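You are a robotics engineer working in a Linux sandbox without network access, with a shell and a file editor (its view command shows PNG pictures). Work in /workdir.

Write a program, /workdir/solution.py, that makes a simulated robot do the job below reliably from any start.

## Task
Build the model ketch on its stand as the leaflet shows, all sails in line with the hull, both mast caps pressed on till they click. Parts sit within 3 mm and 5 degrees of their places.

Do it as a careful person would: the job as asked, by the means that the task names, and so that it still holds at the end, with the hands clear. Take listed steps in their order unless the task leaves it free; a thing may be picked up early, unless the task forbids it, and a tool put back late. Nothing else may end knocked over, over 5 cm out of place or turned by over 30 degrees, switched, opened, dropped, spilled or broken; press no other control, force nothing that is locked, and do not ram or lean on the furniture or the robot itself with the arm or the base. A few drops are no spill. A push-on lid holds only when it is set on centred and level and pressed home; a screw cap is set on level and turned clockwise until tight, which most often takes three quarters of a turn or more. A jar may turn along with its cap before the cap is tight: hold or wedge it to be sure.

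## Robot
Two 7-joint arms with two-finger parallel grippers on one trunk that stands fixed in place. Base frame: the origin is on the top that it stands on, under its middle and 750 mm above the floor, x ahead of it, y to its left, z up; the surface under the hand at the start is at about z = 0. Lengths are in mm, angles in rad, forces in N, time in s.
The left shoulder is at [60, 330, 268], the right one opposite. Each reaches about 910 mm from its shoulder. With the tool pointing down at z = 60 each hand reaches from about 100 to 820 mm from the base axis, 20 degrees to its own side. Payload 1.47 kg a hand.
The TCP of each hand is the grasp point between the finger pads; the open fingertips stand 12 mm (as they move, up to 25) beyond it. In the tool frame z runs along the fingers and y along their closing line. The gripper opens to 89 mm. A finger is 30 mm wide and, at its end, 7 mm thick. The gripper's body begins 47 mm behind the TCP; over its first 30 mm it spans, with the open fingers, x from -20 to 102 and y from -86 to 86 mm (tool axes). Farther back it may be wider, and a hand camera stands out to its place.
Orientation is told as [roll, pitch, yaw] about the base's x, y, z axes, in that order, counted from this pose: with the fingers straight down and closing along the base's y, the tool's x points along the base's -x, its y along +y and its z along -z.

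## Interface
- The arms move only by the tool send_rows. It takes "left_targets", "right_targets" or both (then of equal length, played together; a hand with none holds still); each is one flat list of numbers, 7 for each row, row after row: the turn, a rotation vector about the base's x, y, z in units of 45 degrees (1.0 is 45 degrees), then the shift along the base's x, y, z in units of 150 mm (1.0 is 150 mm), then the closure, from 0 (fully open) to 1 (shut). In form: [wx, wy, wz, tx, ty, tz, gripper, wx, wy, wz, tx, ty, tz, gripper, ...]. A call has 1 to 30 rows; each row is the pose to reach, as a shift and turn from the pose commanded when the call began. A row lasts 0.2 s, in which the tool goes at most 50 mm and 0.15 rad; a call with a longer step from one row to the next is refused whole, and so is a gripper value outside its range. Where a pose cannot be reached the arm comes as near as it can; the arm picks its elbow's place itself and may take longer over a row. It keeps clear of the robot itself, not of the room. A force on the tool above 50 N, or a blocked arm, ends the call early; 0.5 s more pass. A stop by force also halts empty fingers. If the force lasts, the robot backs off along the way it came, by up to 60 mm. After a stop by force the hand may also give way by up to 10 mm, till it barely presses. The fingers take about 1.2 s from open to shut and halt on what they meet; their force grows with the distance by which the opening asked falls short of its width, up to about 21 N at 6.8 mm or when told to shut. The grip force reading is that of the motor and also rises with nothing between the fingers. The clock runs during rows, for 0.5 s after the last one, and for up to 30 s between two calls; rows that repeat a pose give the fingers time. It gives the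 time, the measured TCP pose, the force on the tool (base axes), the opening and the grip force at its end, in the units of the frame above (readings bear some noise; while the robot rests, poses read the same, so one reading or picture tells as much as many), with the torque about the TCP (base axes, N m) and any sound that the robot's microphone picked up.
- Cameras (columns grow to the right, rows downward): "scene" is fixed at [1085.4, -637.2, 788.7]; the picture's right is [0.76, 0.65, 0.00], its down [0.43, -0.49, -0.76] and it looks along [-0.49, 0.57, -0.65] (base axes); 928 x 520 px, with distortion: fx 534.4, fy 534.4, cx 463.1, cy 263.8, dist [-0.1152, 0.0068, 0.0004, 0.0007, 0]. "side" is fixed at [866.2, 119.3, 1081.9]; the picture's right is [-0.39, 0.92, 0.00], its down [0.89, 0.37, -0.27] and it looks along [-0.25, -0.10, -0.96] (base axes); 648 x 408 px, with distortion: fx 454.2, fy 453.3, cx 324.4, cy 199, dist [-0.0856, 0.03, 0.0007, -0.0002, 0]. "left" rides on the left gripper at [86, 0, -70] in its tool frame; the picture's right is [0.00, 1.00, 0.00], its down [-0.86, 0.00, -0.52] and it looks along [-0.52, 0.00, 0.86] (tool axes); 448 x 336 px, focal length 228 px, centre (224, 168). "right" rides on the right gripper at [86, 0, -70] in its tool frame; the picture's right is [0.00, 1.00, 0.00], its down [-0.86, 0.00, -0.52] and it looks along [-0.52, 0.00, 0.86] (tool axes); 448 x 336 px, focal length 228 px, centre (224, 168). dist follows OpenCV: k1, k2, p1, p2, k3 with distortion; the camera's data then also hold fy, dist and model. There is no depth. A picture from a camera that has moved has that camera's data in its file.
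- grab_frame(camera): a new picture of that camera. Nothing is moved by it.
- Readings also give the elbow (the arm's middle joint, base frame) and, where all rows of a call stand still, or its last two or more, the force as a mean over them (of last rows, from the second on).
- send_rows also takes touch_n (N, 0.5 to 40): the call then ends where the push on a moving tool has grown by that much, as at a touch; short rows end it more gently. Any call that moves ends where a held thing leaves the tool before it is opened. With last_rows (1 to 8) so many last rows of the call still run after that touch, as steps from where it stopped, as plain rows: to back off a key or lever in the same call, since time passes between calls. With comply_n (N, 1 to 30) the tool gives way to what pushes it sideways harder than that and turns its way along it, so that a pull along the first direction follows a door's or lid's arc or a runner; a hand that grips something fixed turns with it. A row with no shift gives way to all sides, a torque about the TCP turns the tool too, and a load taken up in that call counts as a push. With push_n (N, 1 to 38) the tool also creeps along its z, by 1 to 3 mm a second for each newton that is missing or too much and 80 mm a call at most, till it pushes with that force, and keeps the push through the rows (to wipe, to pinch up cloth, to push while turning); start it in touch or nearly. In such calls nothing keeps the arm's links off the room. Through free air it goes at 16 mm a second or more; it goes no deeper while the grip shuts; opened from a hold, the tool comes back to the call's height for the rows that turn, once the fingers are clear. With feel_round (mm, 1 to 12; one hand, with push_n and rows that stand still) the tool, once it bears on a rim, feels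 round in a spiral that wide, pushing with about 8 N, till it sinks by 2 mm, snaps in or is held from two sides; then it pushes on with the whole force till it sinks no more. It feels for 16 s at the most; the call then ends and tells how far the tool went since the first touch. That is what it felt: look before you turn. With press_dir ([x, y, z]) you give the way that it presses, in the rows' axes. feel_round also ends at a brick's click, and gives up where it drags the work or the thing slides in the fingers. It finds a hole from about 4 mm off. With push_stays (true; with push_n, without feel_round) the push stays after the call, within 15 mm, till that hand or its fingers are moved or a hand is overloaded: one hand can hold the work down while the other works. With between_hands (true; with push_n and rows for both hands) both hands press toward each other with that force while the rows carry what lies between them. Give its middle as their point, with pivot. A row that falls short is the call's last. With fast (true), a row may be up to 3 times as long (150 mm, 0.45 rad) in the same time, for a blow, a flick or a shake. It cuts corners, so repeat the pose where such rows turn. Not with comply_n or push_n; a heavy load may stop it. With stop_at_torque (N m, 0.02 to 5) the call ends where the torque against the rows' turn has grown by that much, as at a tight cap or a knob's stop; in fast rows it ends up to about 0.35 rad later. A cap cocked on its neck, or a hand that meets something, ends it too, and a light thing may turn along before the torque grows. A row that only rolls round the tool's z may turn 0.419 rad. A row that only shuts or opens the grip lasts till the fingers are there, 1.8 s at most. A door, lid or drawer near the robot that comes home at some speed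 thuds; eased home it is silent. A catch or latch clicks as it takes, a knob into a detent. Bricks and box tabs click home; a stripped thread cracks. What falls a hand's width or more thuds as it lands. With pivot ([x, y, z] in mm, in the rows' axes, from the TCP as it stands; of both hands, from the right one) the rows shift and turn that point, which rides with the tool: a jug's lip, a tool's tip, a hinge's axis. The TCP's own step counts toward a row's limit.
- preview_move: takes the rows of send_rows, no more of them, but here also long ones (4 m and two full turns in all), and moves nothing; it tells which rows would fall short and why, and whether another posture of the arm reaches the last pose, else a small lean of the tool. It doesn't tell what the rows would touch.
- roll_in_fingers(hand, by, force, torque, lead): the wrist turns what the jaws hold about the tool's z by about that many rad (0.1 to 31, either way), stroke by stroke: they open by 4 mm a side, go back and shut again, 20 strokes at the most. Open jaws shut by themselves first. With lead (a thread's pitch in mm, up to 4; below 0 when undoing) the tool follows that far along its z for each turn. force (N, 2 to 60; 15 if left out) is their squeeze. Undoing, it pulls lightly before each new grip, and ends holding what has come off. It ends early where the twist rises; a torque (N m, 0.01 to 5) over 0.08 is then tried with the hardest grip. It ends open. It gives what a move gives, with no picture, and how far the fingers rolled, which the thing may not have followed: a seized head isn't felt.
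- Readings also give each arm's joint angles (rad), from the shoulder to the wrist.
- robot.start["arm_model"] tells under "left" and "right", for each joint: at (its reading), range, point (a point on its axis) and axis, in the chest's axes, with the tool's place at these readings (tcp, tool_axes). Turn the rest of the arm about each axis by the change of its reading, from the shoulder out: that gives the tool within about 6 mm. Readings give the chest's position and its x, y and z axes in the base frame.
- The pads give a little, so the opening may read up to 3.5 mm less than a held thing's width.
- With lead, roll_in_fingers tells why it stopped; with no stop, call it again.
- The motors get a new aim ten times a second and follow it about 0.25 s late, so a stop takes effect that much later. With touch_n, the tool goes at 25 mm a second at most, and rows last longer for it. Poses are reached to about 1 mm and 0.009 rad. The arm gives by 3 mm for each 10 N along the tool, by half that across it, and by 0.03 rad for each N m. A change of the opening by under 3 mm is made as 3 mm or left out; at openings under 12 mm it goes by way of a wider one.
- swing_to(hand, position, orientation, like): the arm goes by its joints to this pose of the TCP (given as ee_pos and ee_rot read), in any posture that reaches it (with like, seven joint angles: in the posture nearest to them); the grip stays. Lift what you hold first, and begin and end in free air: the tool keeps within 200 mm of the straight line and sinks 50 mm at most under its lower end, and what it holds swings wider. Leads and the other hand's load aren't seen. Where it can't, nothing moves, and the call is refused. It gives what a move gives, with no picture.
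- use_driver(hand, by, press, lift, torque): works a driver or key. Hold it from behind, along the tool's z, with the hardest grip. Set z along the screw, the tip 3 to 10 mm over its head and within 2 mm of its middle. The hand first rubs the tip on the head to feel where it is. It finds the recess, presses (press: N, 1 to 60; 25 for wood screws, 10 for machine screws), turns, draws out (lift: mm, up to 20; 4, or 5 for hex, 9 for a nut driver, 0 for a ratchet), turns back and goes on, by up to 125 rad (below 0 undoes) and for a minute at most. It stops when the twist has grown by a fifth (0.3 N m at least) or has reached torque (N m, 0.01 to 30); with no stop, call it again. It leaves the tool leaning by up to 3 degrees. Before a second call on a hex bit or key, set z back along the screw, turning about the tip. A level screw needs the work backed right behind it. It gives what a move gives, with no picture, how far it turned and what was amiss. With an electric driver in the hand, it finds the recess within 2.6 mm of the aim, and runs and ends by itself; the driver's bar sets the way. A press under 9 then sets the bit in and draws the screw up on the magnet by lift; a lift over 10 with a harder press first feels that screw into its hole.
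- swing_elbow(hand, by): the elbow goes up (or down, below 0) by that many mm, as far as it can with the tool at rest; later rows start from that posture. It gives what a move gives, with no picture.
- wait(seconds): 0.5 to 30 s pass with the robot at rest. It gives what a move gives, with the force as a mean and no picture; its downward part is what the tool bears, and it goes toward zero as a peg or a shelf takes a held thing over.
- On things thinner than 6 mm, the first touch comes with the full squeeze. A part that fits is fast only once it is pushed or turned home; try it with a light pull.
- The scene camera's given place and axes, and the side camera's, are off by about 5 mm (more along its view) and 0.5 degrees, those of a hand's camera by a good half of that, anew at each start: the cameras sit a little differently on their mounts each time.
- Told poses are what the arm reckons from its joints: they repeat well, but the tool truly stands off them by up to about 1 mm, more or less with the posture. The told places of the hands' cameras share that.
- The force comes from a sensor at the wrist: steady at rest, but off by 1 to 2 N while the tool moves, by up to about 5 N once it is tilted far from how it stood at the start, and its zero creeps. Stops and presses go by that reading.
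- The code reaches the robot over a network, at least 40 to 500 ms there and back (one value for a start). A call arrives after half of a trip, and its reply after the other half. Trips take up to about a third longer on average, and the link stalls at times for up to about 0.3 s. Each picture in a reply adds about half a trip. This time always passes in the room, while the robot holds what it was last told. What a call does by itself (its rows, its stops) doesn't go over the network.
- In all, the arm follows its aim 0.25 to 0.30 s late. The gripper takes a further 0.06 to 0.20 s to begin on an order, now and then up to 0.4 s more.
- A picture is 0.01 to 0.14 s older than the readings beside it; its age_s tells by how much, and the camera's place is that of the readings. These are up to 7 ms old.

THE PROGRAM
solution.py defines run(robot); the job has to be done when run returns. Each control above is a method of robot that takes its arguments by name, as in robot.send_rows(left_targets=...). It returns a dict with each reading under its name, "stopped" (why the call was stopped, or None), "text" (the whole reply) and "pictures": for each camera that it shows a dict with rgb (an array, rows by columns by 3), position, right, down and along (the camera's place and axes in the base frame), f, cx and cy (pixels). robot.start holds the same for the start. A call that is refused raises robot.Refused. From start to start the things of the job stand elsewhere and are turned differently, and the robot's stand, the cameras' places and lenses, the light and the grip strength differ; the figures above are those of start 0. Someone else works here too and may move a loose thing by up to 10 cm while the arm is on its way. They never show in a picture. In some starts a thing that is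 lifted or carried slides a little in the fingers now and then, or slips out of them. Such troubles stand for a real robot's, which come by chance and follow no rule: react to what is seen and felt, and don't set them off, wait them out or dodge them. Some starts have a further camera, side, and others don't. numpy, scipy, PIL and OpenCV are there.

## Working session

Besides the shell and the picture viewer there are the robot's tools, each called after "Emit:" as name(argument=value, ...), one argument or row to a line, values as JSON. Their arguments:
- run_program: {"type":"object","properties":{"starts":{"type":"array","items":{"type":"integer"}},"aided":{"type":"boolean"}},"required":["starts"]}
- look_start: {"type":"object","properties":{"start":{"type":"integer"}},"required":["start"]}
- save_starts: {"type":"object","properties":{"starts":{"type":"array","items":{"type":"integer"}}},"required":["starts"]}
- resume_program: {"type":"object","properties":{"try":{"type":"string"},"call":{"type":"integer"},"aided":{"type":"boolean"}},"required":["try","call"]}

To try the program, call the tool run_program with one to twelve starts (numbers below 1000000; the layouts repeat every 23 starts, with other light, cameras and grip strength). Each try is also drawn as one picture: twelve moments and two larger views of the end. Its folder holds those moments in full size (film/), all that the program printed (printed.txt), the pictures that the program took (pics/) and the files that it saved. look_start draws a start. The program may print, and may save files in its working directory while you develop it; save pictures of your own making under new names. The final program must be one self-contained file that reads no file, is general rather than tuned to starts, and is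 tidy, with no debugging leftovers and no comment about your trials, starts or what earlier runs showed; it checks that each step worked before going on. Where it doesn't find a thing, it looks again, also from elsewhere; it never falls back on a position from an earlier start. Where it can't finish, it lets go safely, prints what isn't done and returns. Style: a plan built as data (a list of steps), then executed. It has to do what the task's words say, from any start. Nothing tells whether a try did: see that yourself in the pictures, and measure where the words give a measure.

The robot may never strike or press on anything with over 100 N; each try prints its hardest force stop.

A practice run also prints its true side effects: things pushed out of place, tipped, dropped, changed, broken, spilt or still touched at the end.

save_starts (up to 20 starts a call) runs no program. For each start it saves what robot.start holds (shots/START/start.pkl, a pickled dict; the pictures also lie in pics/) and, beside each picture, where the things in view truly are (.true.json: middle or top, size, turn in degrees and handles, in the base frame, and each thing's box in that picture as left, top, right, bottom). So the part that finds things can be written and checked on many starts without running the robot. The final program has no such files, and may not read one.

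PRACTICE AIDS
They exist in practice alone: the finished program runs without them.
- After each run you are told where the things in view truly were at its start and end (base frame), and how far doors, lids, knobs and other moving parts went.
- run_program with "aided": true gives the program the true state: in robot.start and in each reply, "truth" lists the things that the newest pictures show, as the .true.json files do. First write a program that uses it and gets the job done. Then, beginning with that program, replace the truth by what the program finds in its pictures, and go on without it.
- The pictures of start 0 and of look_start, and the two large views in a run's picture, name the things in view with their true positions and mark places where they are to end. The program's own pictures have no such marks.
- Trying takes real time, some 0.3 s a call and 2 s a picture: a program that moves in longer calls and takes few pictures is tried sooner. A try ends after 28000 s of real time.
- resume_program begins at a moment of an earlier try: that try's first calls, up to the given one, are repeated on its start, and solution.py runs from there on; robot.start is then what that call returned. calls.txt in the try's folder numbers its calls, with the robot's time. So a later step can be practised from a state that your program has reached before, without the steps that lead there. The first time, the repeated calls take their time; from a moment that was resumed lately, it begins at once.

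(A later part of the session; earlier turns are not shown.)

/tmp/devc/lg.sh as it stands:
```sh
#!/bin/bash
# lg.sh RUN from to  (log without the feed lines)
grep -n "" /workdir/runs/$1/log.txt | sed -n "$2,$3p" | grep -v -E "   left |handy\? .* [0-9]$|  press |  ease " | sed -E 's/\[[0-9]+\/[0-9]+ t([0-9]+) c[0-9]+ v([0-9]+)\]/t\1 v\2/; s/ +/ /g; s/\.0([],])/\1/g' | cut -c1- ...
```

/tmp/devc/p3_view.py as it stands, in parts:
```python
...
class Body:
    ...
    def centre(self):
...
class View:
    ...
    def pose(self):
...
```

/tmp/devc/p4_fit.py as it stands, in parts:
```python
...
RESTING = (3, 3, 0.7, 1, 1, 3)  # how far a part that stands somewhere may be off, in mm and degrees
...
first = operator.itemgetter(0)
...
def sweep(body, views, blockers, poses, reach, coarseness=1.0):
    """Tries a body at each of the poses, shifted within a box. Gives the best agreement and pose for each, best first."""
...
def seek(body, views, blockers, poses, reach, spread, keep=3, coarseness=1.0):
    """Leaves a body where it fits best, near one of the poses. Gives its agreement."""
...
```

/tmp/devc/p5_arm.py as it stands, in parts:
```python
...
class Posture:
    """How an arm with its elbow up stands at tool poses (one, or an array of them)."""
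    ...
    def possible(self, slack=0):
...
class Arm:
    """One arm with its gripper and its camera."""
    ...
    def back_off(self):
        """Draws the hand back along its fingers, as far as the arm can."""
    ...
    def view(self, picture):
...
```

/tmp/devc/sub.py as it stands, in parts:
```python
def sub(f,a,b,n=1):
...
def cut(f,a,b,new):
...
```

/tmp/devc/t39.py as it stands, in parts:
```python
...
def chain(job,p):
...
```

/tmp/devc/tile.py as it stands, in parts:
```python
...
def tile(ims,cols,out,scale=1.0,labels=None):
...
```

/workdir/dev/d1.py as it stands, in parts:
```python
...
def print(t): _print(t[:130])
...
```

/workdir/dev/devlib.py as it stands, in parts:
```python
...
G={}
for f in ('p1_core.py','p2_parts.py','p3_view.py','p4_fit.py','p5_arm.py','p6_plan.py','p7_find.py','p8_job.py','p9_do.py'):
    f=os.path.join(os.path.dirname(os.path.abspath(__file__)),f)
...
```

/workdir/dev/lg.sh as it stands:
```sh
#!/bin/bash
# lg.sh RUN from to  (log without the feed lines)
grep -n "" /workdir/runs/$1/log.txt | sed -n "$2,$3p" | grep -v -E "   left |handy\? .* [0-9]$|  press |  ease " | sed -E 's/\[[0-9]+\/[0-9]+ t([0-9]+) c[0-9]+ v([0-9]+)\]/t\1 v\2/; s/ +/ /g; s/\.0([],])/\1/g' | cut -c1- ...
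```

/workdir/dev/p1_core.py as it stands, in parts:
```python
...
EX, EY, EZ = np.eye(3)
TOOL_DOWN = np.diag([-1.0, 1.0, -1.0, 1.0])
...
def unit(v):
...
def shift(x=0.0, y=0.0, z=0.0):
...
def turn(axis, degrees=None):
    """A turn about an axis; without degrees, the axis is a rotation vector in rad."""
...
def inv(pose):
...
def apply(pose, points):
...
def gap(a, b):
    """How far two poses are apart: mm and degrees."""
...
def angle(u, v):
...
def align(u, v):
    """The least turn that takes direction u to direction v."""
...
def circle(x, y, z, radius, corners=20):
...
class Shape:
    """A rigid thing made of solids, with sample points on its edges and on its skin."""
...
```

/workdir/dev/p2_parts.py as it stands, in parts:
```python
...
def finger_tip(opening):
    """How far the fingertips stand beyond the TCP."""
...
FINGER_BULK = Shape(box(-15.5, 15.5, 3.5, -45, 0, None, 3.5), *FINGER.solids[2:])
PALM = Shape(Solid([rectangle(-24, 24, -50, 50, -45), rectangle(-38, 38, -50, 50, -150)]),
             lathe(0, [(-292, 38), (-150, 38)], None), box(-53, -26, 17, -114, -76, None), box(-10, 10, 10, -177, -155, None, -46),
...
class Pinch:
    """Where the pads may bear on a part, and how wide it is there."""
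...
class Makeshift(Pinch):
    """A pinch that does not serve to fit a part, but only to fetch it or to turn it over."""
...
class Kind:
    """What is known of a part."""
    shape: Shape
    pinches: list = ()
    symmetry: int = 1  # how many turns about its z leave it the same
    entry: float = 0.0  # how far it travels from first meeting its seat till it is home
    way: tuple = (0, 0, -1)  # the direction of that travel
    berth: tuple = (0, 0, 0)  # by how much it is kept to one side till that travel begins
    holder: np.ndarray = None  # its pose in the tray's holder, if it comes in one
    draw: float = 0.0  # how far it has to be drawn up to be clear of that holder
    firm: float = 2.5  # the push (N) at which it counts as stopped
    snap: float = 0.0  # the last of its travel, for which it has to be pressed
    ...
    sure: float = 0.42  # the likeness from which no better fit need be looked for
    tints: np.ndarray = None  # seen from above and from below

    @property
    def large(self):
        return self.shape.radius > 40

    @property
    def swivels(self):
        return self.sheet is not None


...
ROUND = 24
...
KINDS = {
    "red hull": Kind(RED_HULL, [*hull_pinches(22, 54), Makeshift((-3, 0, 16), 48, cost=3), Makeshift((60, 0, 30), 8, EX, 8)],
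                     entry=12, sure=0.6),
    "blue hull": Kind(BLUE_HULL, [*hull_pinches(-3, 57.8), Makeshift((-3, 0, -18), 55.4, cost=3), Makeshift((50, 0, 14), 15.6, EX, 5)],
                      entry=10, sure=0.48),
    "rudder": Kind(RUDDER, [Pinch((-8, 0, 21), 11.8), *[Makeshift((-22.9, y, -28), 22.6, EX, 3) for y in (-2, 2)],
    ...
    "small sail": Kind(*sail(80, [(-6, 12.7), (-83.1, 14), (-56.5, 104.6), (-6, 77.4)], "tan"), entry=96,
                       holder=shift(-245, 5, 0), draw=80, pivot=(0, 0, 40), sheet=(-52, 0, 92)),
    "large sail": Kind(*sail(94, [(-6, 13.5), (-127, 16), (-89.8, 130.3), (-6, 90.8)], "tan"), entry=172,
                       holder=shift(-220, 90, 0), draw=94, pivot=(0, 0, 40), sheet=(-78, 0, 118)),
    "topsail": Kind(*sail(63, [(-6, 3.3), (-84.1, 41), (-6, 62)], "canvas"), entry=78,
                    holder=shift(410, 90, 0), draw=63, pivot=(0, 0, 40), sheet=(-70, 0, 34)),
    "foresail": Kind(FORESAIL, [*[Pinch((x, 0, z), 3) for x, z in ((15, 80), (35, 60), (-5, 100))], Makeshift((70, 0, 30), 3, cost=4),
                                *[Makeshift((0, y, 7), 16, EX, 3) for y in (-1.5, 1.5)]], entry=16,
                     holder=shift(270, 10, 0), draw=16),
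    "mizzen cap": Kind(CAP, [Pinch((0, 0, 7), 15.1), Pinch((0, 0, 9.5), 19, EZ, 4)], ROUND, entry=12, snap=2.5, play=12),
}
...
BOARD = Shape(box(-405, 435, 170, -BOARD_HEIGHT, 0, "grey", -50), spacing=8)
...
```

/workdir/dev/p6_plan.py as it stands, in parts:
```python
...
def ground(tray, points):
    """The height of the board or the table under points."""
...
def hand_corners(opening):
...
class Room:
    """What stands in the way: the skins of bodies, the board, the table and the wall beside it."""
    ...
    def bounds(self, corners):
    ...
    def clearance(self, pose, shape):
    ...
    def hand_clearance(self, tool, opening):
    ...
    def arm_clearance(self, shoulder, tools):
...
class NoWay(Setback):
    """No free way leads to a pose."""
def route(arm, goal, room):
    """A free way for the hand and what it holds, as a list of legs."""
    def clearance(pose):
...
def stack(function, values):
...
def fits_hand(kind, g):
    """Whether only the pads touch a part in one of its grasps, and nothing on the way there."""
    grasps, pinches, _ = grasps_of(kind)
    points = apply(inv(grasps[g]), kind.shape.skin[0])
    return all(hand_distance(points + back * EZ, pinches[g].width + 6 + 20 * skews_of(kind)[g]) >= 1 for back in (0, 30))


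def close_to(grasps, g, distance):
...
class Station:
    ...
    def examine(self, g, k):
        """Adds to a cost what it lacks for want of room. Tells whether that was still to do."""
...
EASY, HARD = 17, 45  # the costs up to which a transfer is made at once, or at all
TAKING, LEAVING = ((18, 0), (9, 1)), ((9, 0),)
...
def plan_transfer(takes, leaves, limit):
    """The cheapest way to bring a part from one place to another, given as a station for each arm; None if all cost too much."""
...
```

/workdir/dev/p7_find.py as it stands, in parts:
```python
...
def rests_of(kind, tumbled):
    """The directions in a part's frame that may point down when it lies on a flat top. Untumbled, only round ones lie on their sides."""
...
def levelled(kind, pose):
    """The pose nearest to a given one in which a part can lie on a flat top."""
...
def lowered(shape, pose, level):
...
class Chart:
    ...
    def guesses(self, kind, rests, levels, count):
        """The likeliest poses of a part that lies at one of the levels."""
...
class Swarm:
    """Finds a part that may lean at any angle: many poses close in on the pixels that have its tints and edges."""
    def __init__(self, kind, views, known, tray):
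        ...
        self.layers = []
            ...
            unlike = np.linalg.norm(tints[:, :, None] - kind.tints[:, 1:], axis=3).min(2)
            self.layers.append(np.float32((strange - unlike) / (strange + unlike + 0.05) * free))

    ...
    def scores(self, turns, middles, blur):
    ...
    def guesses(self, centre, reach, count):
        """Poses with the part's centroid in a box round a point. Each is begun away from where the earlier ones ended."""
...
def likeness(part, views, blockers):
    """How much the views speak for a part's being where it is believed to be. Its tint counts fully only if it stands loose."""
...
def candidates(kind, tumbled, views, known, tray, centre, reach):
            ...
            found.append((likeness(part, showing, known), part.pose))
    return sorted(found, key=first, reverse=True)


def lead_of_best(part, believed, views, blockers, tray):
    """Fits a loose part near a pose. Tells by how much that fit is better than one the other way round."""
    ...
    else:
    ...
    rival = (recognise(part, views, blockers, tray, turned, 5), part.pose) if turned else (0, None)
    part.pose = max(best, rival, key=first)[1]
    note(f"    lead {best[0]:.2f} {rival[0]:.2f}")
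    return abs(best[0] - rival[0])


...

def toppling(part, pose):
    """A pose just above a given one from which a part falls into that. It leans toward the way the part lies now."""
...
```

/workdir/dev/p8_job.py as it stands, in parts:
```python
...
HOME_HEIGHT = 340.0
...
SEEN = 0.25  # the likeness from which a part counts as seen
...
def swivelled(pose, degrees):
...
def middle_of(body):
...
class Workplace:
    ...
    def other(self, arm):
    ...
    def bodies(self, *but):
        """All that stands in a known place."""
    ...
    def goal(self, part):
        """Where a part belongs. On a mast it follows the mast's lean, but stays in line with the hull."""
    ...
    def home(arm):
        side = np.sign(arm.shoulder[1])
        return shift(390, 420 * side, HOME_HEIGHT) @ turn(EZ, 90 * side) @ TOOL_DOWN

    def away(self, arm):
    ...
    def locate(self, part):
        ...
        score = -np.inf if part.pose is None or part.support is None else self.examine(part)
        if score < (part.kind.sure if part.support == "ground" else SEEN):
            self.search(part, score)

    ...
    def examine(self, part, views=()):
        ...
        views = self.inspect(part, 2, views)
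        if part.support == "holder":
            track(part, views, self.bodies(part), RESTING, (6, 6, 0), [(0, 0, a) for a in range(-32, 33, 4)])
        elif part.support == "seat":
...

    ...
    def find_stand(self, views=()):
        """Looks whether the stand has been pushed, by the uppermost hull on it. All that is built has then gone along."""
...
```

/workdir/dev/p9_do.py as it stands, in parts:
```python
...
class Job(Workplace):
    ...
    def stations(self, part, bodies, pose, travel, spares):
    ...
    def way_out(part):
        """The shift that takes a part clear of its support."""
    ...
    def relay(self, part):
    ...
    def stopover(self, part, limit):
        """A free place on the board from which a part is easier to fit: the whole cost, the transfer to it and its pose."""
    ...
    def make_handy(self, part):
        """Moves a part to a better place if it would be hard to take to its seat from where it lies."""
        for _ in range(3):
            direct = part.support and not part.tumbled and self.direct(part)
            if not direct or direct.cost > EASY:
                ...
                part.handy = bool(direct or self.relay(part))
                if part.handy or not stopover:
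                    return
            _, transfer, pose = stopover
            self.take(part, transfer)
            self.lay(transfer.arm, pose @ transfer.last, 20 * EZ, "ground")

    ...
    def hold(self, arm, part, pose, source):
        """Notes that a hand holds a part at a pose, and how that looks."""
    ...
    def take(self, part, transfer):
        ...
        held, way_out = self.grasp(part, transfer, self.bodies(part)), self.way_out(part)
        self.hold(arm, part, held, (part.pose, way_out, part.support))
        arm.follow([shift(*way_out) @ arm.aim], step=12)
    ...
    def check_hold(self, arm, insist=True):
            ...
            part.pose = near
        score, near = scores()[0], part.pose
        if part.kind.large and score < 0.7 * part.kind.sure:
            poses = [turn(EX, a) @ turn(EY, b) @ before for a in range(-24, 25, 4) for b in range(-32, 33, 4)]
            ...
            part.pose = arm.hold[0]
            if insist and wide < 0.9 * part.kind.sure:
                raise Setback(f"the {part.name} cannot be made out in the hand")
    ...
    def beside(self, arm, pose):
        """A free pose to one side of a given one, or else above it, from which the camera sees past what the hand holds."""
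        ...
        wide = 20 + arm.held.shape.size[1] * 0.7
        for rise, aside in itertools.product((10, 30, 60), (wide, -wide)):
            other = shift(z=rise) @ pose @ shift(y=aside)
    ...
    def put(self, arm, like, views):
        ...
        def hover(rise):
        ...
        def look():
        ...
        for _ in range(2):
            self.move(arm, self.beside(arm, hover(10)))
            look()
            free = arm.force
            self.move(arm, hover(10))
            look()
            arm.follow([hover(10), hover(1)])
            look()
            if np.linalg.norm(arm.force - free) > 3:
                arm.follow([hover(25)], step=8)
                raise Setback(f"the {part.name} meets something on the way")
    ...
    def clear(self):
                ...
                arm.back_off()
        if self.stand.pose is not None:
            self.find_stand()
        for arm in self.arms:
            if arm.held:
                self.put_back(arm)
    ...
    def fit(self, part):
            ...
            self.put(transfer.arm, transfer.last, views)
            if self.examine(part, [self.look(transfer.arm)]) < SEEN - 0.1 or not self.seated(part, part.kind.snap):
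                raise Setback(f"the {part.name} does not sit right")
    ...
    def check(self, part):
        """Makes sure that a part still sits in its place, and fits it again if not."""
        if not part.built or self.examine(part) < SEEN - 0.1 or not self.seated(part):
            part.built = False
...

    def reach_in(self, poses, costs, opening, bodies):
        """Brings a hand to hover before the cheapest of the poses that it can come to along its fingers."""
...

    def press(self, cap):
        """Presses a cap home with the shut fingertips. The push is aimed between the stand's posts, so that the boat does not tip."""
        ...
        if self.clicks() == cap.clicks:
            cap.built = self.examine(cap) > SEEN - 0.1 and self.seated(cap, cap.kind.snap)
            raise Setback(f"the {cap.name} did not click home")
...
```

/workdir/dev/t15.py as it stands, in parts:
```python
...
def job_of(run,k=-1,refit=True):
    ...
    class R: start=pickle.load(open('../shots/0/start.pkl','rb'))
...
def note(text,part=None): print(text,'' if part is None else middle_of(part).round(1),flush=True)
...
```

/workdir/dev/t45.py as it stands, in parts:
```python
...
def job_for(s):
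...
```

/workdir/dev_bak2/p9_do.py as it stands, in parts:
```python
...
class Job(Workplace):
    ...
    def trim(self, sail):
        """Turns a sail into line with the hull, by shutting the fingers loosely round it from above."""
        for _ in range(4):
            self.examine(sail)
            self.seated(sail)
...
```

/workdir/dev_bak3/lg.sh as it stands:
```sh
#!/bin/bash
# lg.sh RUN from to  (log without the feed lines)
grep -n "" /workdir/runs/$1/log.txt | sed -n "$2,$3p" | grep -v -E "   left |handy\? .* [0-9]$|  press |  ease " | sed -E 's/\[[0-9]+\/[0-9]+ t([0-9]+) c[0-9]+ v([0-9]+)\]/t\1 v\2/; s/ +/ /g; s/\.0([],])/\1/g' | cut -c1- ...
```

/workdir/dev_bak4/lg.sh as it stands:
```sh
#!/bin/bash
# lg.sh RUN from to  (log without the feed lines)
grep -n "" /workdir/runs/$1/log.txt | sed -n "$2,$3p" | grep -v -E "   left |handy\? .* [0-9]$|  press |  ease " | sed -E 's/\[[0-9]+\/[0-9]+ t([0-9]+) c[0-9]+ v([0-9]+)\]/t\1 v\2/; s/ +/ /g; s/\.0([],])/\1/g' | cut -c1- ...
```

```bash
cd /workdir/dev; cat > t52.py <<'E'
"z profiles of held sails and masts"
from t15 import *
for run in ['033_start63','033_start53','033_start54','033_start62','033_start65']:
    job=job_of(run,-1);L=job.L;last=None
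    for k,e in enumerate(L):
        held=[(nm,x) for nm,x in e['state']['bodies'].items() if x[1]==e['side'] and ('sail' in nm or 'mast' in nm)]
        if not held: last=None;continue
        nm,x=held[0]
        if last is None: last=k;continue
        if k>last+1 or (run[-2:] not in ('63','53') and nm!='topsail'): continue
        p=job.parts[nm];p.carrier=e['side'];row=[]
        for v in (job.views[k],job.views[last]):
            r=[]
            for z in range(-4,26,2):
                p.pose=shift(z=z)@x[0]
                if p.kind.swivels: r.append(sweep(p,[v],[],swivelled(p.pose,range(-8,9)),(0,0,0))[0][0])
                else: r.append(sweep(p,[v],[],[p.pose],(1,1,0))[0][0])
            row.append(' '.join('%2.0f'%(100*s) for s in r))
        print(run[-2:],nm[:7].ljust(7),row[0],'|',row[1])
E
timeout 550 python t52.py
```

```text
63 short m 27 33 40 33 32 33 33 33 32 30 30 31 31 31 32 | 22 27 34 27 22 22 23 23 24 23 22 21 22 20 20
63 long ma 40 41 45 42 41 41 41 43 43 42 40 41 41 40 40 | 36 37 41 37 36 37 38 40 40 39 38 38 38 35 35
63 long ma 30 36 43 31 28 27 26 23 23 21 21 18 15 12 11 | 33 38 44 34 28 25 24 22 20 20 18 18 16 14 13
63 small s 38 45 48 42 37 37 37 35 35 34 34 33 34 34 34 | 40 46 51 44 40 40 40 39 38 37 37 36 37 36 36
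63 large s 34 45 49 41 38 38 37 35 33 32 31 30 29 28 27 | 32 45 49 41 39 39 38 36 35 34 33 33 32 31 29
63 topsail 27 28 30 33 36 37 38 40 40 39 41 42 42 37 33 | 39 38 37 31 32 34 35 35 34 33 31 30 29 28 26
63 foresai 44 46 46 47 46 47 46 47 46 46 46 46 45 45 44 | 45 45 46 46 46 46 46 46 46 46 46 46 44 44 44
53 short m 33 38 46 42 37 37 36 36 35 34 33 34 35 36 37 | 26 29 37 33 24 24 24 25 26 26 25 25 24 24 24
53 long ma 39 40 45 41 39 40 41 43 42 41 41 41 40 39 40 | 36 37 40 37 35 36 38 40 40 39 38 38 36 36 35
53 small s 42 47 46 37 34 35 33 30 28 29 30 31 31 31 31 | 37 39 42 38 37 38 38 37 37 36 35 34 33 32 31
53 large s 38 39 46 43 44 42 40 39 37 36 35 32 31 30 29 | 40 43 54 51 52 49 47 46 44 42 41 38 37 36 35
53 topsail 27 31 37 40 40 37 36 38 38 37 34 30 28 28 27 | 43 44 44 38 35 33 33 34 33 33 33 33 32 31 31
53 foresai 48 48 48 49 49 49 49 48 48 48 47 47 46 45 45 | 49 49 49 49 49 49 49 48 48 48 47 47 46 45 45
54 topsail 20 30 39 26 19 15 15 13  9  4  3  4  4  5  6 | 22 31 40 27 23 18 17 13 11  8  7  6  6  7  8
62 topsail 38 39 39 38 38 40 42 43 40 38 37 36 35 34 33 | 41 43 42 38 39 40 42 43 42 40 39 38 37 37 36
```

```bash
cd /workdir/dev; cat sub.py; cat b.sh; awk '/== fit blue hull/{f=1} f{print; n++} n>22{exit}' ../runs/033_start61/log.txt | cut -c1-150; cat t34.py
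```

```text
def sub(f,a,b,n=1):
    s=open(f).read();assert s.count(a)>=1,(f,a);open(f,'w').write(s.replace(a,b) if n==0 else s.replace(a,b,n))
def cut(f,a,b,new):
    s=open(f).read();i=s.index(a);j=s.index(b,i) if b else len(s);open(f,'w').write(s[:i]+new+s[j:])
#!/bin/bash
cd /workdir/dev; ./mk.sh p[1-9]_*.py d1.py x.py
"offline: recovery planning after a drop: t34.py RUNS names reps seed"
from t45 import *
import t15,devlib
dice=np.random.default_rng(int(sys.argv[4]))
quiet=lambda *a:None
for g in (devlib.__dict__,Job.stopover.__globals__): g['note']=quiet
def dropped(run,n,r):
    job=job_for(int(run));p=job.parts[n]
    for o in job.parts.values():
        if o is p: break
        o.pose=job.goal(o);o.built=True;o.support='seat'
    a,b=middle_of(p),job.goal(p)[:3,3]
    for _ in range(400):
        spot=(a+(b-a)*dice.uniform(0,1)**2+dice.normal(0,45,3))*(1,1,0)
        pose=shift(*spot)@turn(EZ,dice.uniform(0,360))@align(r,-EZ)@shift(*-p.shape.middle)
        levels=ground(job.board.pose,apply(pose,p.shape.corners));p.pose=lowered(p.shape,pose,levels.max())
        if np.ptp(levels)==0 and all(p.shape.distance(apply(inv(p.pose)@b.pose,b.shape.skin[0]))>1.5 for b in job.bodies(p)): break
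    p.support='ground';p.tumbled=True
    return job,p
if __name__=='__main__':
 runs=sys.argv[1].split(',')
 for n in sys.argv[2].split(','):
  for r in rests_of(KINDS[n],True):
    row=[]
    for rep in range(int(sys.argv[3])):
        job,p=dropped(runs[dice.integers(len(runs))],n,r);t0=time.time();steps=[];at=middle_of(p)-job.board.pose[:3,3]
        job.locate=lambda part:None
        job.take=lambda part,t:steps.append('%.0f'%t.cost)
        def lay(arm,pose,*a): pose=levelled(p.kind,pose);p.pose=lowered(p.shape,pose,ground(job.board.pose,pose[:3,3]));steps.append('>%.0f '%angle(pose[:3,2],EZ))
        job.lay=lay
        job.make_handy(p);d=job.direct(p);R=None if d else job.relay(p)
        row.append(''.join(steps)+('d%.0f'%d.cost if d else 'R'+'+'.join('%.0f'%t.cost for t in R[0]) if R else 'FAIL@%d,%d'%tuple(at[:2]))+'(%ds)'%(time.time()-t0))
    print(n,r.round(1),' | '.join(row),flush=True)
```

```bash
cd /workdir/dev; awk '/== fit blue hull/{f=1} f{print; n++} n>22{exit}' ../runs/033_start61/log.txt | cut -c1-150; ./lg.sh 033_start61 1 100 150 | tail -28
```

```text
6:t163 v16 board from stand [-0.1 -0.3] -0.06
7:t163 v16 leaflet 0.51 [ 373.6 -174.5 1.4]
8:t178 v18 found red hull 0.85 at [ 724.9 -379.1 27.2] hd 90.0 tilt 0.5 TRUE [725, -380, 28] 90.0 0
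9:t178 v18 found blue hull 0.60 at [769.5 92.7 33.9] hd -84.5 tilt 0.3 TRUE [770, 92, 34] -84.0 0
10:t178 v18 found dinghy 0.69 at [ 584.1 -304.5 19.5] hd 140.8 tilt 0.3 TRUE [584, -304, 19] 142.0 0
11:t178 v18 found cask 0.62 at [ 700.3 -105.9 20.8] hd 0.1 tilt 0.2 TRUE [700, -106, 21] -13.0 0
12:t178 v18 found lifebuoy 0.57 at [ 630.2 -236.5 15.5] hd 0.0 tilt 0.0 TRUE [630, -236, 15] -74.0 0
13:t178 v18 found cabin 0.53 at [ 649.8 -405.5 25.4] hd 90.5 tilt 0.3 TRUE [650, -405, 25] 90.0 0
14:t178 v18 found hatch 0.51 at [ 779.5 -347. 13.2] hd 6.6 tilt 47.9 TRUE [780, -347, 13] -80.0 44
15:t178 v18 found mizzen cap 0.41 at [613. 92. 18.2] hd -141.7 tilt 89.9 TRUE [784, -97, 8] 83.0 90
16:t178 v18 found main cap 0.28 at [784.4 -97.1 7.4] hd -5.3 tilt 90.0 TRUE [784, -97, 8] 83.0 90
17:t178 v18 == fit red hull
19:t225 v20 lead 0.58 0.25
20:t225 v20 examined blue hull ground 2 views 0.57 (0.58) at [769.3 92.6 34.1] hd -84.3 tilt 0.3 TRUE [770, 92, 34] -84.0 0
21:t225 v20 handy? blue hull None
22:t225 v20 stopovers [23, 24, 25, 23, 23, 23, 23, 7] enough 22
23:t225 v20 take blue hull left cost 5.4 tilt 22 grasp [-7.7 0. 8.3] z [ 0.38 0. -0.92] x [-0.92 0. -0.38] open 75.8
24:t251 v21 hover 0.60 at [769.8 92.5 34.2] hd -84.2 tilt 0.3 TRUE [770, 92, 34] -84.0 0
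25:t259 v22 gripped 57.7 force [-0.5 -0.6 0.3]
26:t263 v24 wide 0.28 0.30
27:t263 v24 SETBACK the blue hull cannot be made out in the hand
28:t263 v24 SETBACK no view of the stand
29:t263 v24 SETBACK no view of the stand
30:t263 v24 SETBACK no view of the stand
31:t263 v24 SETBACK no view of the stand
32:t263 v24 SETBACK no view of the stand
33:t263 v24 SETBACK no view of the stand
34:t311 v24 END rss 320 MB
```

```bash
cd /workdir/dev; cat > t53.py <<'E'
from t15 import *
job=job_of('033_start61',23);e=job.L[23];a=job.arms[0];p=job.parts['blue hull']
a.pose=a.aim=e['tool'];a.opening=e['open'];a.held=p;a.wind=float(Posture(a.shoulder,a.pose).wind)
print(a.pose.round(1),a.wind,p.carrier,p.support)
room=job.room(a);H=job.home(a)
print('here',room.clearance(a.pose@p.pose,p.shape),room.hand_clearance(a.pose,a.opening),'home',room.clearance(H@p.pose,p.shape),room.hand_clearance(H,a.opening),room.arm_clearance(a.shoulder,np.array([a.pose])),room.arm_clearance(a.shoulder,np.array([H])))
print(Posture(a.shoulder,a.pose).span,Posture(a.shoulder,H).wind,job.board.pose[:3,3])
try: print(len(route(a,H,room)))
except NoWay as x: print(x)
for b in job.bodies(): print(b.name,Room(job.board.pose,[b]).clearance(a.pose@p.pose,p.shape).round(1),end='; ')
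E
python t53.py
```

```text
[[ -0.1   1.    0.  767.6]
 [  0.9   0.1  -0.4 104.6]
 [ -0.4   0.   -0.9  59.1]
 [  0.    0.    0.    1. ]] -97.0276693868751 left None
here 19.170108460116936 18.0 home -2.217503689319983 18.0 20.0 20.0
635.9841968215256 105.24336150227619 [ 550.3  -165.32   11.  ]
no free way
stand 19.2; holders 19.2; leaflet 19.2; red hull 19.2; rudder 19.2; bowsprit 19.2; cask 19.2; hatch 19.2; dinghy 19.2; cabin 19.2; lifebuoy 19.2; short mast 19.2; long mast 19.2; small sail 19.2; large sail 19.2; topsail 19.2; foresail 19.2; mizzen cap 19.2; main cap 19.2; 
```

```bash
cd /workdir/dev; cat > e1.py <<'E'
from sub import sub,cut
# kinds
sub('p2_parts.py','''    tints: np.ndarray = None''','''    in_hand: float = 0.42  # the agreement that it has in the hand, if it is plainly seen there
    tints: np.ndarray = None''')
sub('p2_parts.py','entry=12, sure=0.6)','entry=12, sure=0.6, in_hand=0.6)')
sub('p2_parts.py','entry=10, sure=0.48)','entry=10, sure=0.48, in_hand=0.48)')
sub('p2_parts.py','sheet=(-52, 0, 92))','sheet=(-52, 0, 92), sure=0.52)')
sub('p2_parts.py','sheet=(-78, 0, 118))','sheet=(-78, 0, 118), sure=0.52)')
sub('p2_parts.py','sheet=(-70, 0, 34))','sheet=(-70, 0, 34), sure=0.52)')
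sub('p2_parts.py','holder=shift(270, 10, 0), draw=16)','holder=shift(270, 10, 0), draw=16, sure=0.52)')
sub('p2_parts.py','Pinch((0, 0, 9.5), 19, EZ, 4)], ROUND, entry=12, snap=2.5, play=12)','Pinch((0, 0, 9.5), 19, EZ, 4), Makeshift((0, 0, 11), 15.1, cost=1)], ROUND,\n                       entry=12, snap=2.5, play=12)')
sub('p2_parts.py','''    @property
    def swivels(self):''','''    @property
    def least(self):
        """The least likeness that it has in its seat."""
        return 0.33 if self.large else 0.15

    @property
    def swivels(self):''')
sub('p9_do.py','self.examine(part, [self.look(transfer.arm)]) < SEEN - 0.1','self.examine(part, [self.look(transfer.arm)]) < part.kind.least')
sub('p9_do.py','self.examine(part) < SEEN - 0.1','self.examine(part) < part.kind.least')
sub('p9_do.py','self.examine(cap) > SEEN - 0.1','self.examine(cap) > cap.kind.least')
sub('p8_job.py','if score < (part.kind.sure if part.support == "ground" else SEEN):','if score < (part.kind.sure if part.support == "ground" else max(SEEN, part.kind.least)):')
# in hand
sub('p9_do.py','''        score, near = scores()[0], part.pose
        if part.kind.large and score < 0.7 * part.kind.sure:''','''        score, near = scores()[0], part.pose
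        if part.kind.large and score < 0.7 * part.kind.in_hand:''')
sub('p9_do.py','if insist and wide < 0.9 * part.kind.sure:','if insist and wide < 0.9 * part.kind.in_hand:')
sub('p6_plan.py','''    points = apply(inv(grasps[g]), kind.shape.skin[0])
    return all(''','''    points = apply(inv(grasps[g]), kind.shape.skin[0])
    if np.linalg.norm(points - LENS, axis=1).min() < 38:
        return False
    return all(''')
sub('p6_plan.py','"""Whether only the pads touch a part in one of its grasps, and nothing on the way there."""','"""Whether only the pads touch a part in one of its grasps, nothing on the way there, and it does not blind the camera."""')
sub('p2_parts.py','PALM = Shape(','LENS = (86, 0, -70)\nPALM = Shape(')
# home, clear
sub('p8_job.py','shift(390, 420 * side, HOME_HEIGHT)','shift(390, (340 if arm.held else 420) * side, HOME_HEIGHT)')
sub('p9_do.py','''        if self.stand.pose is not None:
            self.find_stand()
''','''        if self.stand.pose is not None:
            with suppress(Setback):
                self.find_stand()
''')
# put
sub('p9_do.py','''            self.move(arm, self.beside(arm, hover(10)))
            look()
            free = arm.force
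            self.move(arm, hover(10))
            look()
            arm.follow([hover(10), hover(1)])
            look()
            if np.linalg.norm(arm.force - free) > 3:
                arm.follow([hover(25)], step=8)''','''            high = next((rise for rise in (24, 17) if kind.large and Posture(arm.shoulder, hover(rise)).possible()), 10)
            self.move(arm, self.beside(arm, hover(high)))
            look()
            free = arm.force
            self.move(arm, hover(high))
            look()
            arm.follow([hover(high)])
            arm.follow([hover(1)], touch_n=4)
            look()
            if np.linalg.norm(arm.force - free) > 3:
                arm.follow([hover(25)], step=8)''')
sub('p9_do.py','''for rise, aside in itertools.product((10, 30, 60), (wide, -wide)):''','''for rise, aside in itertools.product((10, 0, 30, 60), (wide, -wide)):''')
sub('p9_do.py','''        self.hold(arm, part, held, (part.pose, way_out, part.support))''','''        propped = part.support == "ground" and gap(levelled(part.kind, part.pose), part.pose)[1] > 8
        self.hold(arm, part, held, not propped and (part.pose, way_out, part.support))''')
# holder
sub('p8_job.py','''        if part.support == "holder":
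''','''        if part.support == "holder" and part.kind.swivels:
            seek(part, views, self.bodies(part), swivelled(part.pose, range(0, 360, 3)), (5, 5, 0), RESTING)
        elif part.support == "holder":
''')
# swarm
sub('p7_find.py','''            self.layers.append(np.float32((strange - unlike) / (strange + unlike + 0.05) * free))''','''            self.layers.append(np.float32((strange - unlike) / (strange + unlike + 0.05) * free * (view.rgb.min(2) < 250)))''')
sub('p7_find.py','''    part.pose = max(best, rival, key=first)[1]
    note(f"    lead {best[0]:.2f} {rival[0]:.2f}")
    return abs(best[0] - rival[0])''','''    found = sorted([best, rival], key=first, reverse=True)
    if part.tumbled and (kind.large or found[0][0] < kind.sure):
        poses = [believed, *Swarm(kind, views, blockers, tray).guesses(apply(believed, part.shape.centroid), 10 + 0.4 * part.shape.radius, 2)]
        score = seek(part, views, blockers, poses, (4, 4, 4), PROPPED) - 0.07
        note(f"    propped {score:.2f}")
        if score > found[0][0]:
            found.insert(0, (score + 0.04, part.pose))
    part.pose = found[0][1]
    note(f"    lead {best[0]:.2f} {rival[0]:.2f}")
    return found[0][0] - found[1][0]''')
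sub('p7_find.py','''    return sorted(found, key=first, reverse=True)


def lead_of_best''','''    if tumbled and large and max(reach) < 250:
        for part.pose in Swarm(kind, views, known, tray).guesses(centre[:3, 3] + 40 * EZ, (max(reach), max(reach), 60), 3):
            seek(part, views, known, [part.pose], (4, 4, 4), PROPPED)
            found.append((likeness(part, views, known) - 0.07, part.pose))
    return sorted(found, key=first, reverse=True)


def lead_of_best''')
sub('p4_fit.py','HELD = ','PROPPED = (4, 4, 4, 6, 6, 6)\nHELD = ')
# shove
sub('p7_find.py','''def toppling(part, pose):''','''def slides(part, tray, bodies, shoulders):
    """The shifts by which a part could be pushed along the ground, the one to the roomiest place first."""
    points = Room(tray, bodies).points
    skin, ranked = apply(part.pose, part.shape.skin[0]), []
    things = cKDTree(points[points[:, 2] > skin[:, 2].min() + 2, :2])
    walls = cKDTree(points[points[:, 2] > skin[:, 2].min() + 2])
    for way in unit(circle(0, 0, 0, 1, 16)):
        least = min(3, walls.query(skin)[0].min()) - 0.5
        for distance in range(3, 100, 3):
            moved = skin + way * distance
            middle = moved.mean(0)
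            if walls.query(moved, distance_upper_bound=5)[0].min() < least or middle[0] > max(skin[:, 0].mean(), tray[0, 3] + 200):
                break
            if distance % 24 == 0:
                gaps = things.query(moved[:, :2], distance_upper_bound=70)[0].clip(max=70)
                reach = np.linalg.norm((middle - shoulders)[:, :2], axis=1).min()
                drop = np.ptp(ground(tray, moved)) > 0
                ranked.append((((reach - 450) / 60) ** 2 + 10 * drop + distance / 20 - gaps.min() / 2 - gaps.mean() / 3, way * distance))
    return [move for _, move in sorted(ranked, key=first)]


def pushes(part, way):
    """Poses of the shut hand from which its fingertips would push a part along a way, with their costs."""
    skin = apply(part.pose, part.shape.skin[0])
    base = apply(part.pose, part.shape.centroid) * (1, 1, 0) + EZ * skin[:, 2].min()
    line = (skin - base)[np.abs((skin - base) @ np.cross(EZ, way)) < 10]
    frame, poses, costs = turn(EZ * np.arctan2(way[1], way[0])), [], []
    for tilt, toward, yaw in itertools.product((0, 25, 45, 65), range(0, 360, 45), range(0, 360, 90)):
        pose = frame @ turn(apply(turn(EZ, toward), EX), tilt) @ turn(EZ, yaw) @ TOOL_DOWN @ shift(z=-finger_tip(0))
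        dip = apply(pose, hand_corners(0))[:, 2].min()
        for height, back in itertools.product((1, 4, 11.5), (11, 20, 30)):
            met = line[line[:, 2] > height + 1.5]
            if len(met) and (tilt or not toward):
                poses.append(shift(*base + way * ((met @ way).min() - back) + EZ * (height - dip)) @ pose)
                costs.append((tilt / 30) ** 2 + 2 * (yaw % 180 == 0) + back / 10 + abs(height - 4) / 4)
    return np.array(poses), np.array(costs)


def toppling(part, pose):''')
cut('p9_do.py','    def reach_in(','    def press(','''    def reach_in(self, poses, costs, opening, bodies, sweep=None, pushed=None):
        """Brings a hand to hover before the cheapest of the poses that it can come to along its fingers.

        sweep: a shift for which it needs room from there on, if it is to push one of the bodies.
        """
        found = []
        for arm in self.arms:
            room, later = self.room(arm, bodies), self.room(arm, [body for body in bodies if body is not pushed])
            totals = costs + np.maximum(*(Posture(arm.shoulder, poses @ shift(z=-back)).strain for back in (0, 30)))
            for k in np.argsort(totals)[:np.isfinite(totals).sum()]:
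                path = stack(lambda back: poses[k] @ shift(z=-back), (0, 10, 30))
                onward = stack(lambda s: shift(*sweep * s) @ poses[k], np.linspace(1, 0.2, 5)) if pushed else [poses[k] @ shift(z=3)]
                both = np.r_[path, onward]
                if (all(room.hand_clearance(pose, opening) > 3 for pose in path) and all(later.hand_clearance(pose, opening) > 3 for pose in onward)
                        and room.arm_clearance(arm.shoulder, both) > 5 and Posture(arm.shoulder, both).possible().all()):
                    found.append((totals[k] + self.away(self.other(arm)), arm, poses[k]))
                    break
        if not found:
            raise NoWay("no room for the hand")
        _, arm, pose = min(found, key=first)
        note(f"    reach in {arm.side} {_:.1f} tilt {angle(pose[:3, 2], -EZ):.0f}")
        self.move(arm, pose @ shift(z=-30), opening)
        return arm, pose

    def shove(self, part):
        """Pushes a part that cannot be taken where it lies toward more room, with the shut fingertips. Tells whether it could."""
        for move in slides(part, self.board.pose, self.bodies(part), [arm.shoulder for arm in self.arms])[:24]:
            poses, costs = pushes(part, unit(move))
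            sweep = move + 10 * unit(move)
            try:
                arm, pose = self.reach_in(shift(z=2.5) @ poses, costs, 0, self.bodies(), sweep, part)
            except NoWay:
                continue
            note(f"  shove {part.name} by {move.round()}", part)
            arm.follow([pose], touch_n=3)
            if self.room(arm).bounds(apply(pose, hand_corners(0))) < 5:
                arm.follow([shift(z=-6) @ pose], step=0.7, touch_n=1.5)
                arm.follow([shift(z=0.8) @ arm.pose])
            else:
                arm.follow([shift(z=-2.5) @ pose])
            start = arm.aim
            arm.follow([shift(*sweep) @ start], touch_n=6)
            part.pose, part.support = shift(*(arm.pose - start)[:3, 3] - 5 * unit(move)) @ part.pose, None
            arm.follow([shift(*EZ - 4 * unit(move)) @ arm.aim])
            arm.back_off()
            return True
        return False

''')
sub('p9_do.py','''                if part.handy or not stopover:
                    return
            _, transfer, pose = stopover
            self.take(part, transfer)
            self.lay(transfer.arm, pose @ transfer.last, 20 * EZ, "ground")''','''                if part.handy or not stopover and not self.shove(part):
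                    return
            if stopover:
                _, transfer, pose = stopover
                self.take(part, transfer)
                self.lay(transfer.arm, pose @ transfer.last, 20 * EZ, "ground")''')
sub('p9_do.py','''        for _ in range(3):
            direct = part.support''','''        for _ in range(4):
            direct = part.support''')
E
python e1.py; cat > t34.py <<'E'
"offline: recovery planning after a drop: t34.py RUNS names reps seed"
from t45 import *
import t15,devlib
dice=np.random.default_rng(int(sys.argv[4]))
quiet=lambda *a:None
for g in (devlib.__dict__,Job.stopover.__globals__): g['note']=quiet
def dropped(run,n,r):
    job=job_for(int(run));p=job.parts[n]
    for o in job.parts.values():
        if o is p: break
        o.pose=job.goal(o);o.built=True;o.support='seat'
    if p.pose is None: p.pose=job.parts['main cap'].pose
    a,b=middle_of(p),job.goal(p)[:3,3]
    for _ in range(400):
        spot=(a+(b-a)*dice.uniform(0,1)**2+dice.normal(0,45,3))*(1,1,0)
        pose=shift(*spot)@turn(EZ,dice.uniform(0,360))@align(r,-EZ)@shift(*-p.shape.middle)
        levels=ground(job.board.pose,apply(pose,p.shape.corners));p.pose=lowered(p.shape,pose,levels.max())
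        if np.ptp(levels)==0 and all(p.shape.distance(apply(inv(p.pose)@b.pose,b.shape.skin[0]))>1.5 for b in job.bodies(p)): break
    p.support='ground';p.tumbled=True
    return job,p
def settle(job,p,pose): pose=levelled(p.kind,pose);p.pose=lowered(p.shape,pose,ground(job.board.pose,apply(pose,p.shape.centroid)));p.support='ground'
def follow(arm,ps,**k): arm.pose=arm.aim=ps[-1] if len(ps) else arm.pose
Arm.follow=follow
def move(job,arm,goal,opening=None): arm.pose=arm.aim=goal
Job.move=move
if __name__=='__main__':
 runs=sys.argv[1].split(',')
 for n in sys.argv[2].split(','):
  for r in rests_of(KINDS[n],True):
    row=[]
    for rep in range(int(sys.argv[3])):
        job,p=dropped(runs[dice.integers(len(runs))],n,r);t0=time.time();steps=[];at=middle_of(p)-job.board.pose[:3,3]
        def locate(part):
            if part.support is None: steps.append('S ');settle(job,p,p.pose)
        job.locate=locate
        job.take=lambda part,t:steps.append('%.0f'%t.cost)
        def lay(arm,pose,*a): settle(job,p,pose);steps.append('>%.0f '%angle(pose[:3,2],EZ))
        job.lay=lay
        job.make_handy(p);locate(p);d=job.direct(p);R=None if d else job.relay(p)
        row.append(''.join(steps)+('d%.0f'%d.cost if d else 'R'+'+'.join('%.0f'%t.cost for t in R[0]) if R else 'FAIL@%d,%d'%tuple(at[:2]))+'(%ds)'%(time.time()-t0))
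    print(n,r.round(1),' | '.join(row),flush=True)
E
(timeout 500 python t34.py 0,1,2,3,6,8 'small sail,topsail' 4 1 > o1.txt 2>&1 & timeout 500 python t34.py 0,1,2,3,6,8 'large sail,foresail' 4 2 > o2.txt 2>&1; wait); cat o1.txt o2.txt
```

```text
small sail [-0.1 -1.   0. ] S R10+2(34s) | S R9+5(9s) | R9+1(7s) | S S S S FAIL@-57,-152(23s)
small sail [-0.1  1.  -0. ] S R9+2(16s) | S R11+5(18s) | S R9+2(15s) | R10+1(15s)
topsail [-0.1  1.  -0. ] S R8+7(28s) | R9+12(14s) | R18+12(6s) | R13+12(9s)
topsail [-0.1 -1.   0. ] R9+6(18s) | S S S S FAIL@-59,214(11s) | R10+7(13s) | R17+11(7s)
large sail [-0. -1.  0.] FAIL@-64,-156(5s) | R9+2(7s) | R9+3(10s) | R9+2(6s)
large sail [-0.  1. -0.] R9+2(12s) | S R18+3(14s) | S S R13+2(18s) | R11+2(13s)
foresail [ 0. -1. -0.] S R14+0(8s) | FAIL@24,272(2s) | R15+0(7s) | S S S S FAIL@-56,189(30s)
foresail [-0.  1. -0.] S R14+0(9s) | R15+0(8s) | S S S S FAIL@33,246(4s) | R14+0(9s)
```

```bash
cd /workdir/dev; cat > t54.py <<'E'
"top views of failing recoveries: t54.py names reps seed"
import sys;sys.argv=[sys.argv[0],'0,1,2,3,6,8']+sys.argv[1:]
from t34 import *
import t34
def top(job,p,trail):
    im=np.full((460,300,3),255,np.uint8);c=job.board.pose[:3,3]
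    px=lambda P:np.int32(np.c_[(P[:,0]-c[0]+300)/2,(460-(P[:,1]-c[1]))/2])
    cv2.polylines(im,[px(apply(job.board.pose,BOARD.corners[:4]))],True,(0,0,0))
    for b in job.bodies(p):
        for s in b.shape.solids: cv2.polylines(im,[cv2.convexHull(px(apply(b.pose,s.corners)))],True,(150,150,150))
    for k,q in enumerate(trail):
        for s in p.shape.solids: cv2.polylines(im,[cv2.convexHull(px(apply(q,s.corners)))],True,[(0,0,255),(0,160,0),(255,0,0),(200,0,200),(0,180,180)][k%5])
    return im
ims=[];runs=sys.argv[1].split(',')
for n in sys.argv[2].split(','):
  for r in rests_of(KINDS[n],True):
    for rep in range(int(sys.argv[3])):
        job,p=dropped(runs[dice.integers(len(runs))],n,r);trail=[p.pose]
        ok=lambda:plan_transfer(*[job.stations(p,job.bodies(p),p.pose,job.way_out(p),TAKING)]*2,2*HARD)
        for _ in range(4):
            if ok() or not job.shove(p): break
            settle(job,p,p.pose);trail.append(p.pose)
        good=ok();print(n[:5],len(trail)-1,'ok' if good else 'FAIL',end=' | ',flush=True)
        if not good or len(trail)>3: ims.append(top(job,p,trail))
if ims: tile(ims[:12],6,'/workdir/v/a.png',1,list(range(len(ims))))
E
time timeout 550 python t54.py 'small sail,topsail,large sail,foresail' 5 3
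```

```text
small 0 ok | small 0 ok | small 3 ok | small 0 ok | small 2 ok | small 1 ok | small 0 ok | small 1 ok | small 0 ok | small 0 ok | topsa 3 ok | topsa 2 ok | topsa 4 FAIL | topsa 1 ok | topsa 2 ok | topsa 0 ok | topsa 1 ok | topsa 0 ok | topsa 0 ok | topsa 1 ok | large 0 ok | large 0 ok | large 0 ok | large 0 ok | large 2 ok | large 0 ok | large 0 ok | large 1 ok | large 4 FAIL | large 2 ok | fores 0 ok | fores 0 ok | fores 0 ok | fores 0 ok | fores 0 ok | fores 0 ok | fores 2 ok | fores 2 ok | fores 1 ok | fores 0 ok | 
real	2m24.332s
user	3m13.122s
sys	0m0.513s
```

View /workdir/v/a.png

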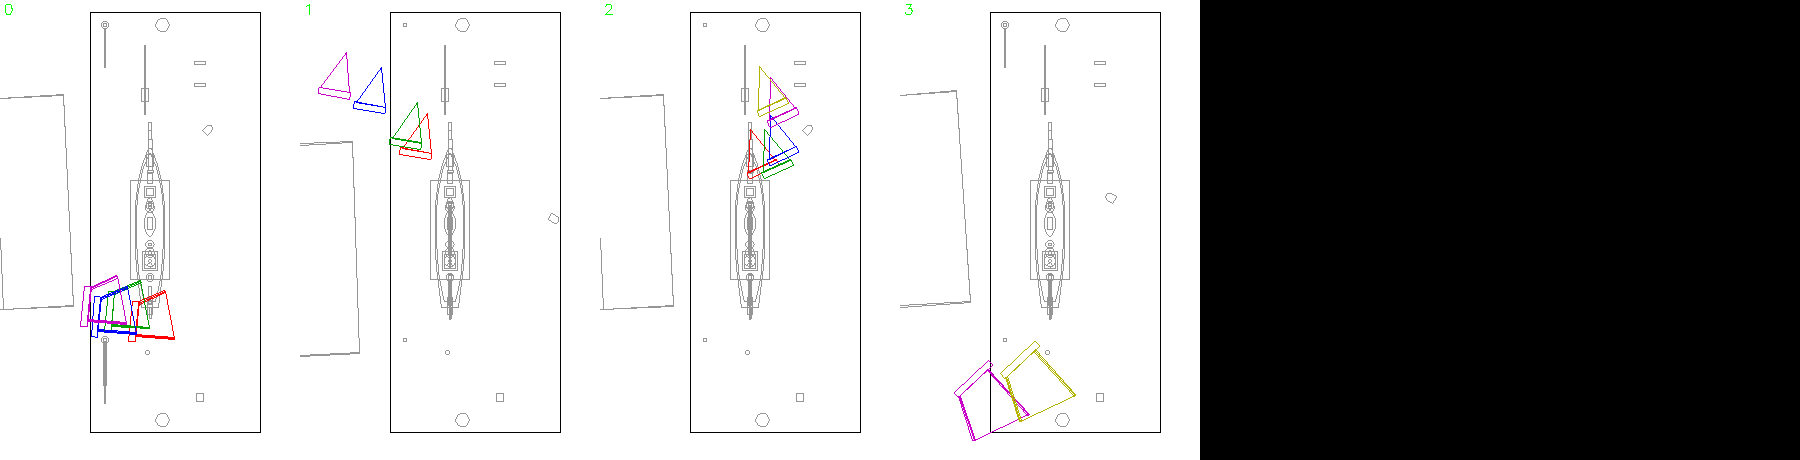

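```bash
cd /workdir/dev; cat > e2.py <<'E'
from sub import sub,cut
sub('p9_do.py','''        for move in slides(part, self.board.pose, self.bodies(part), [arm.shoulder for arm in self.arms])[:24]:
''','''        others = self.bodies(part)

        def serves(move):
            pose = shift(*move) @ part.pose
            pose = lowered(part.shape, pose, ground(self.board.pose, apply(pose, part.shape.centroid)))
            takes = self.stations(part, others, pose, 20 * EZ, TAKING)
            return plan_transfer(takes, takes, HARD)

        moves = slides(part, self.board.pose, others, [arm.shoulder for arm in self.arms])
        for move in itertools.chain(filter(serves, moves), moves):
''')
sub('p7_find.py','''    skin, ranked = apply(part.pose, part.shape.skin[0]), []
''','''    skin, ranked, dice = apply(part.pose, part.shape.skin[0]), [], np.random.default_rng()
''')
sub('p7_find.py','for distance in range(3, 100, 3):','for distance in range(3, 130, 3):')
sub('p7_find.py','if distance % 24 == 0:','if distance % 30 == 0:')
sub('p7_find.py','''                drop = np.ptp(ground(tray, moved)) > 0
                ranked.append((((reach - 450) / 60) ** 2 + 10 * drop + distance / 20 - gaps.min() / 2 - gaps.mean() / 3, way * distance))
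    return [move for _, move in sorted(ranked, key=first)]''','''                cost = ((reach - 450) / 60) ** 2 + 5 * (np.ptp(ground(tray, moved)) > 0) + distance / 20 - gaps.min() / 2 - gaps.mean() / 3
                ranked.append((cost + dice.normal(0, 2), way * distance))
    return [move for _, move in sorted(ranked, key=first)[:30]]''')
sub('p7_find.py','''"""The shifts by which a part could be pushed along the ground, the one to the roomiest place first."""''','''"""Shifts by which a part could be pushed along the ground, those to roomy places first."""''')
E
python e2.py; (timeout 550 python t54.py 'small sail,topsail,large sail,foresail' 5 3 > o1.txt 2>&1 & timeout 550 python t34.py 0,1,2,3,6,8 'main cap,cask,hatch,lifebuoy,long mast' 3 2 > o2.txt 2>&1; wait); cat o1.txt; echo; cat o2.txt
```

```text
small 0 ok | small 0 ok | small 1 ok | small 0 ok | small 1 ok | small 2 ok | small 0 ok | small 1 ok | small 0 ok | small 0 ok | topsa 1 ok | topsa 1 ok | topsa 2 ok | topsa 1 ok | topsa 2 ok | topsa 0 ok | topsa 1 ok | topsa 0 ok | topsa 0 ok | topsa 1 ok | large 0 ok | large 0 ok | large 0 ok | large 0 ok | large 1 ok | large 0 ok | large 0 ok | large 1 ok | large 1 ok | large 1 ok | fores 0 ok | fores 0 ok | fores 0 ok | fores 0 ok | fores 0 ok | fores 0 ok | fores 2 ok | fores 1 ok | fores 1 ok | fores 0 ok | 
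main cap [ 0.7  0.7 -0. ] d13(15s) | d14(20s) | d14(13s)
main cap [ 0.  0. -1.] d6(46s) | d6(23s) | d5(22s)
main cap [0. 0. 1.] 7>123 d13(131s) | 6>123 d14(139s) | 7>123 d14(79s)
```

```bash
cd /workdir/dev; timeout 400 python -m cProfile -o prof.out t34.py 0,1 'main cap' 1 2; python -c "
import pstats;pstats.Stats('prof.out').sort_stats('cumtime').print_stats(22)" | grep -E "p[0-9]_|ncalls" | cut -c1-60,61-200 | sed 's#/workdir/dev/##'
```

```text
main cap [ 0.7  0.7 -0. ] d17(47s)
main cap [ 0.  0. -1.] d10(7s)
main cap [0. 0. 1.] 10>123 d14(179s)
   ncalls  tottime  percall  cumtime  percall filename:lineno(function)
        3    0.002    0.001  203.310   67.770 p9_do.py:68(make_handy)
       33    0.579    0.018  198.187    6.006 p6_plan.py:273(plan_transfer)
    76982    2.694    0.000  195.523    0.003 p6_plan.py:222(examine)
        1    0.019    0.019  167.974  167.974 p9_do.py:43(stopover)
   352280    1.025    0.000  133.075    0.000 p6_plan.py:39(hand_clearance)
        7    0.004    0.001   65.926    9.418 p9_do.py:37(direct)
   360676    6.678    0.000   61.444    0.000 p6_plan.py:56(hand_distance)
   693833   21.006    0.000   54.171    0.000 p1_core.py:231(distance)
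    51244   12.967    0.000   50.407    0.001 p5_arm.py:21(__init__)
   352280   45.105    0.000   50.018    0.000 p6_plan.py:26(near)
    24658    0.229    0.000   38.977    0.002 p6_plan.py:43(arm_clearance)
       40    0.010    0.000   35.580    0.889 p9_do.py:17(stations)
       80    7.018    0.088   35.409    0.443 p6_plan.py:197(__init__)
   678802   12.287    0.000   24.186    0.000 p6_plan.py:49(line_clearance)
   678802    0.614    0.000   22.241    0.000 p6_plan.py:47(<genexpr>)
  1646734    6.327    0.000   21.249    0.000 p1_core.py:20(unit)
```

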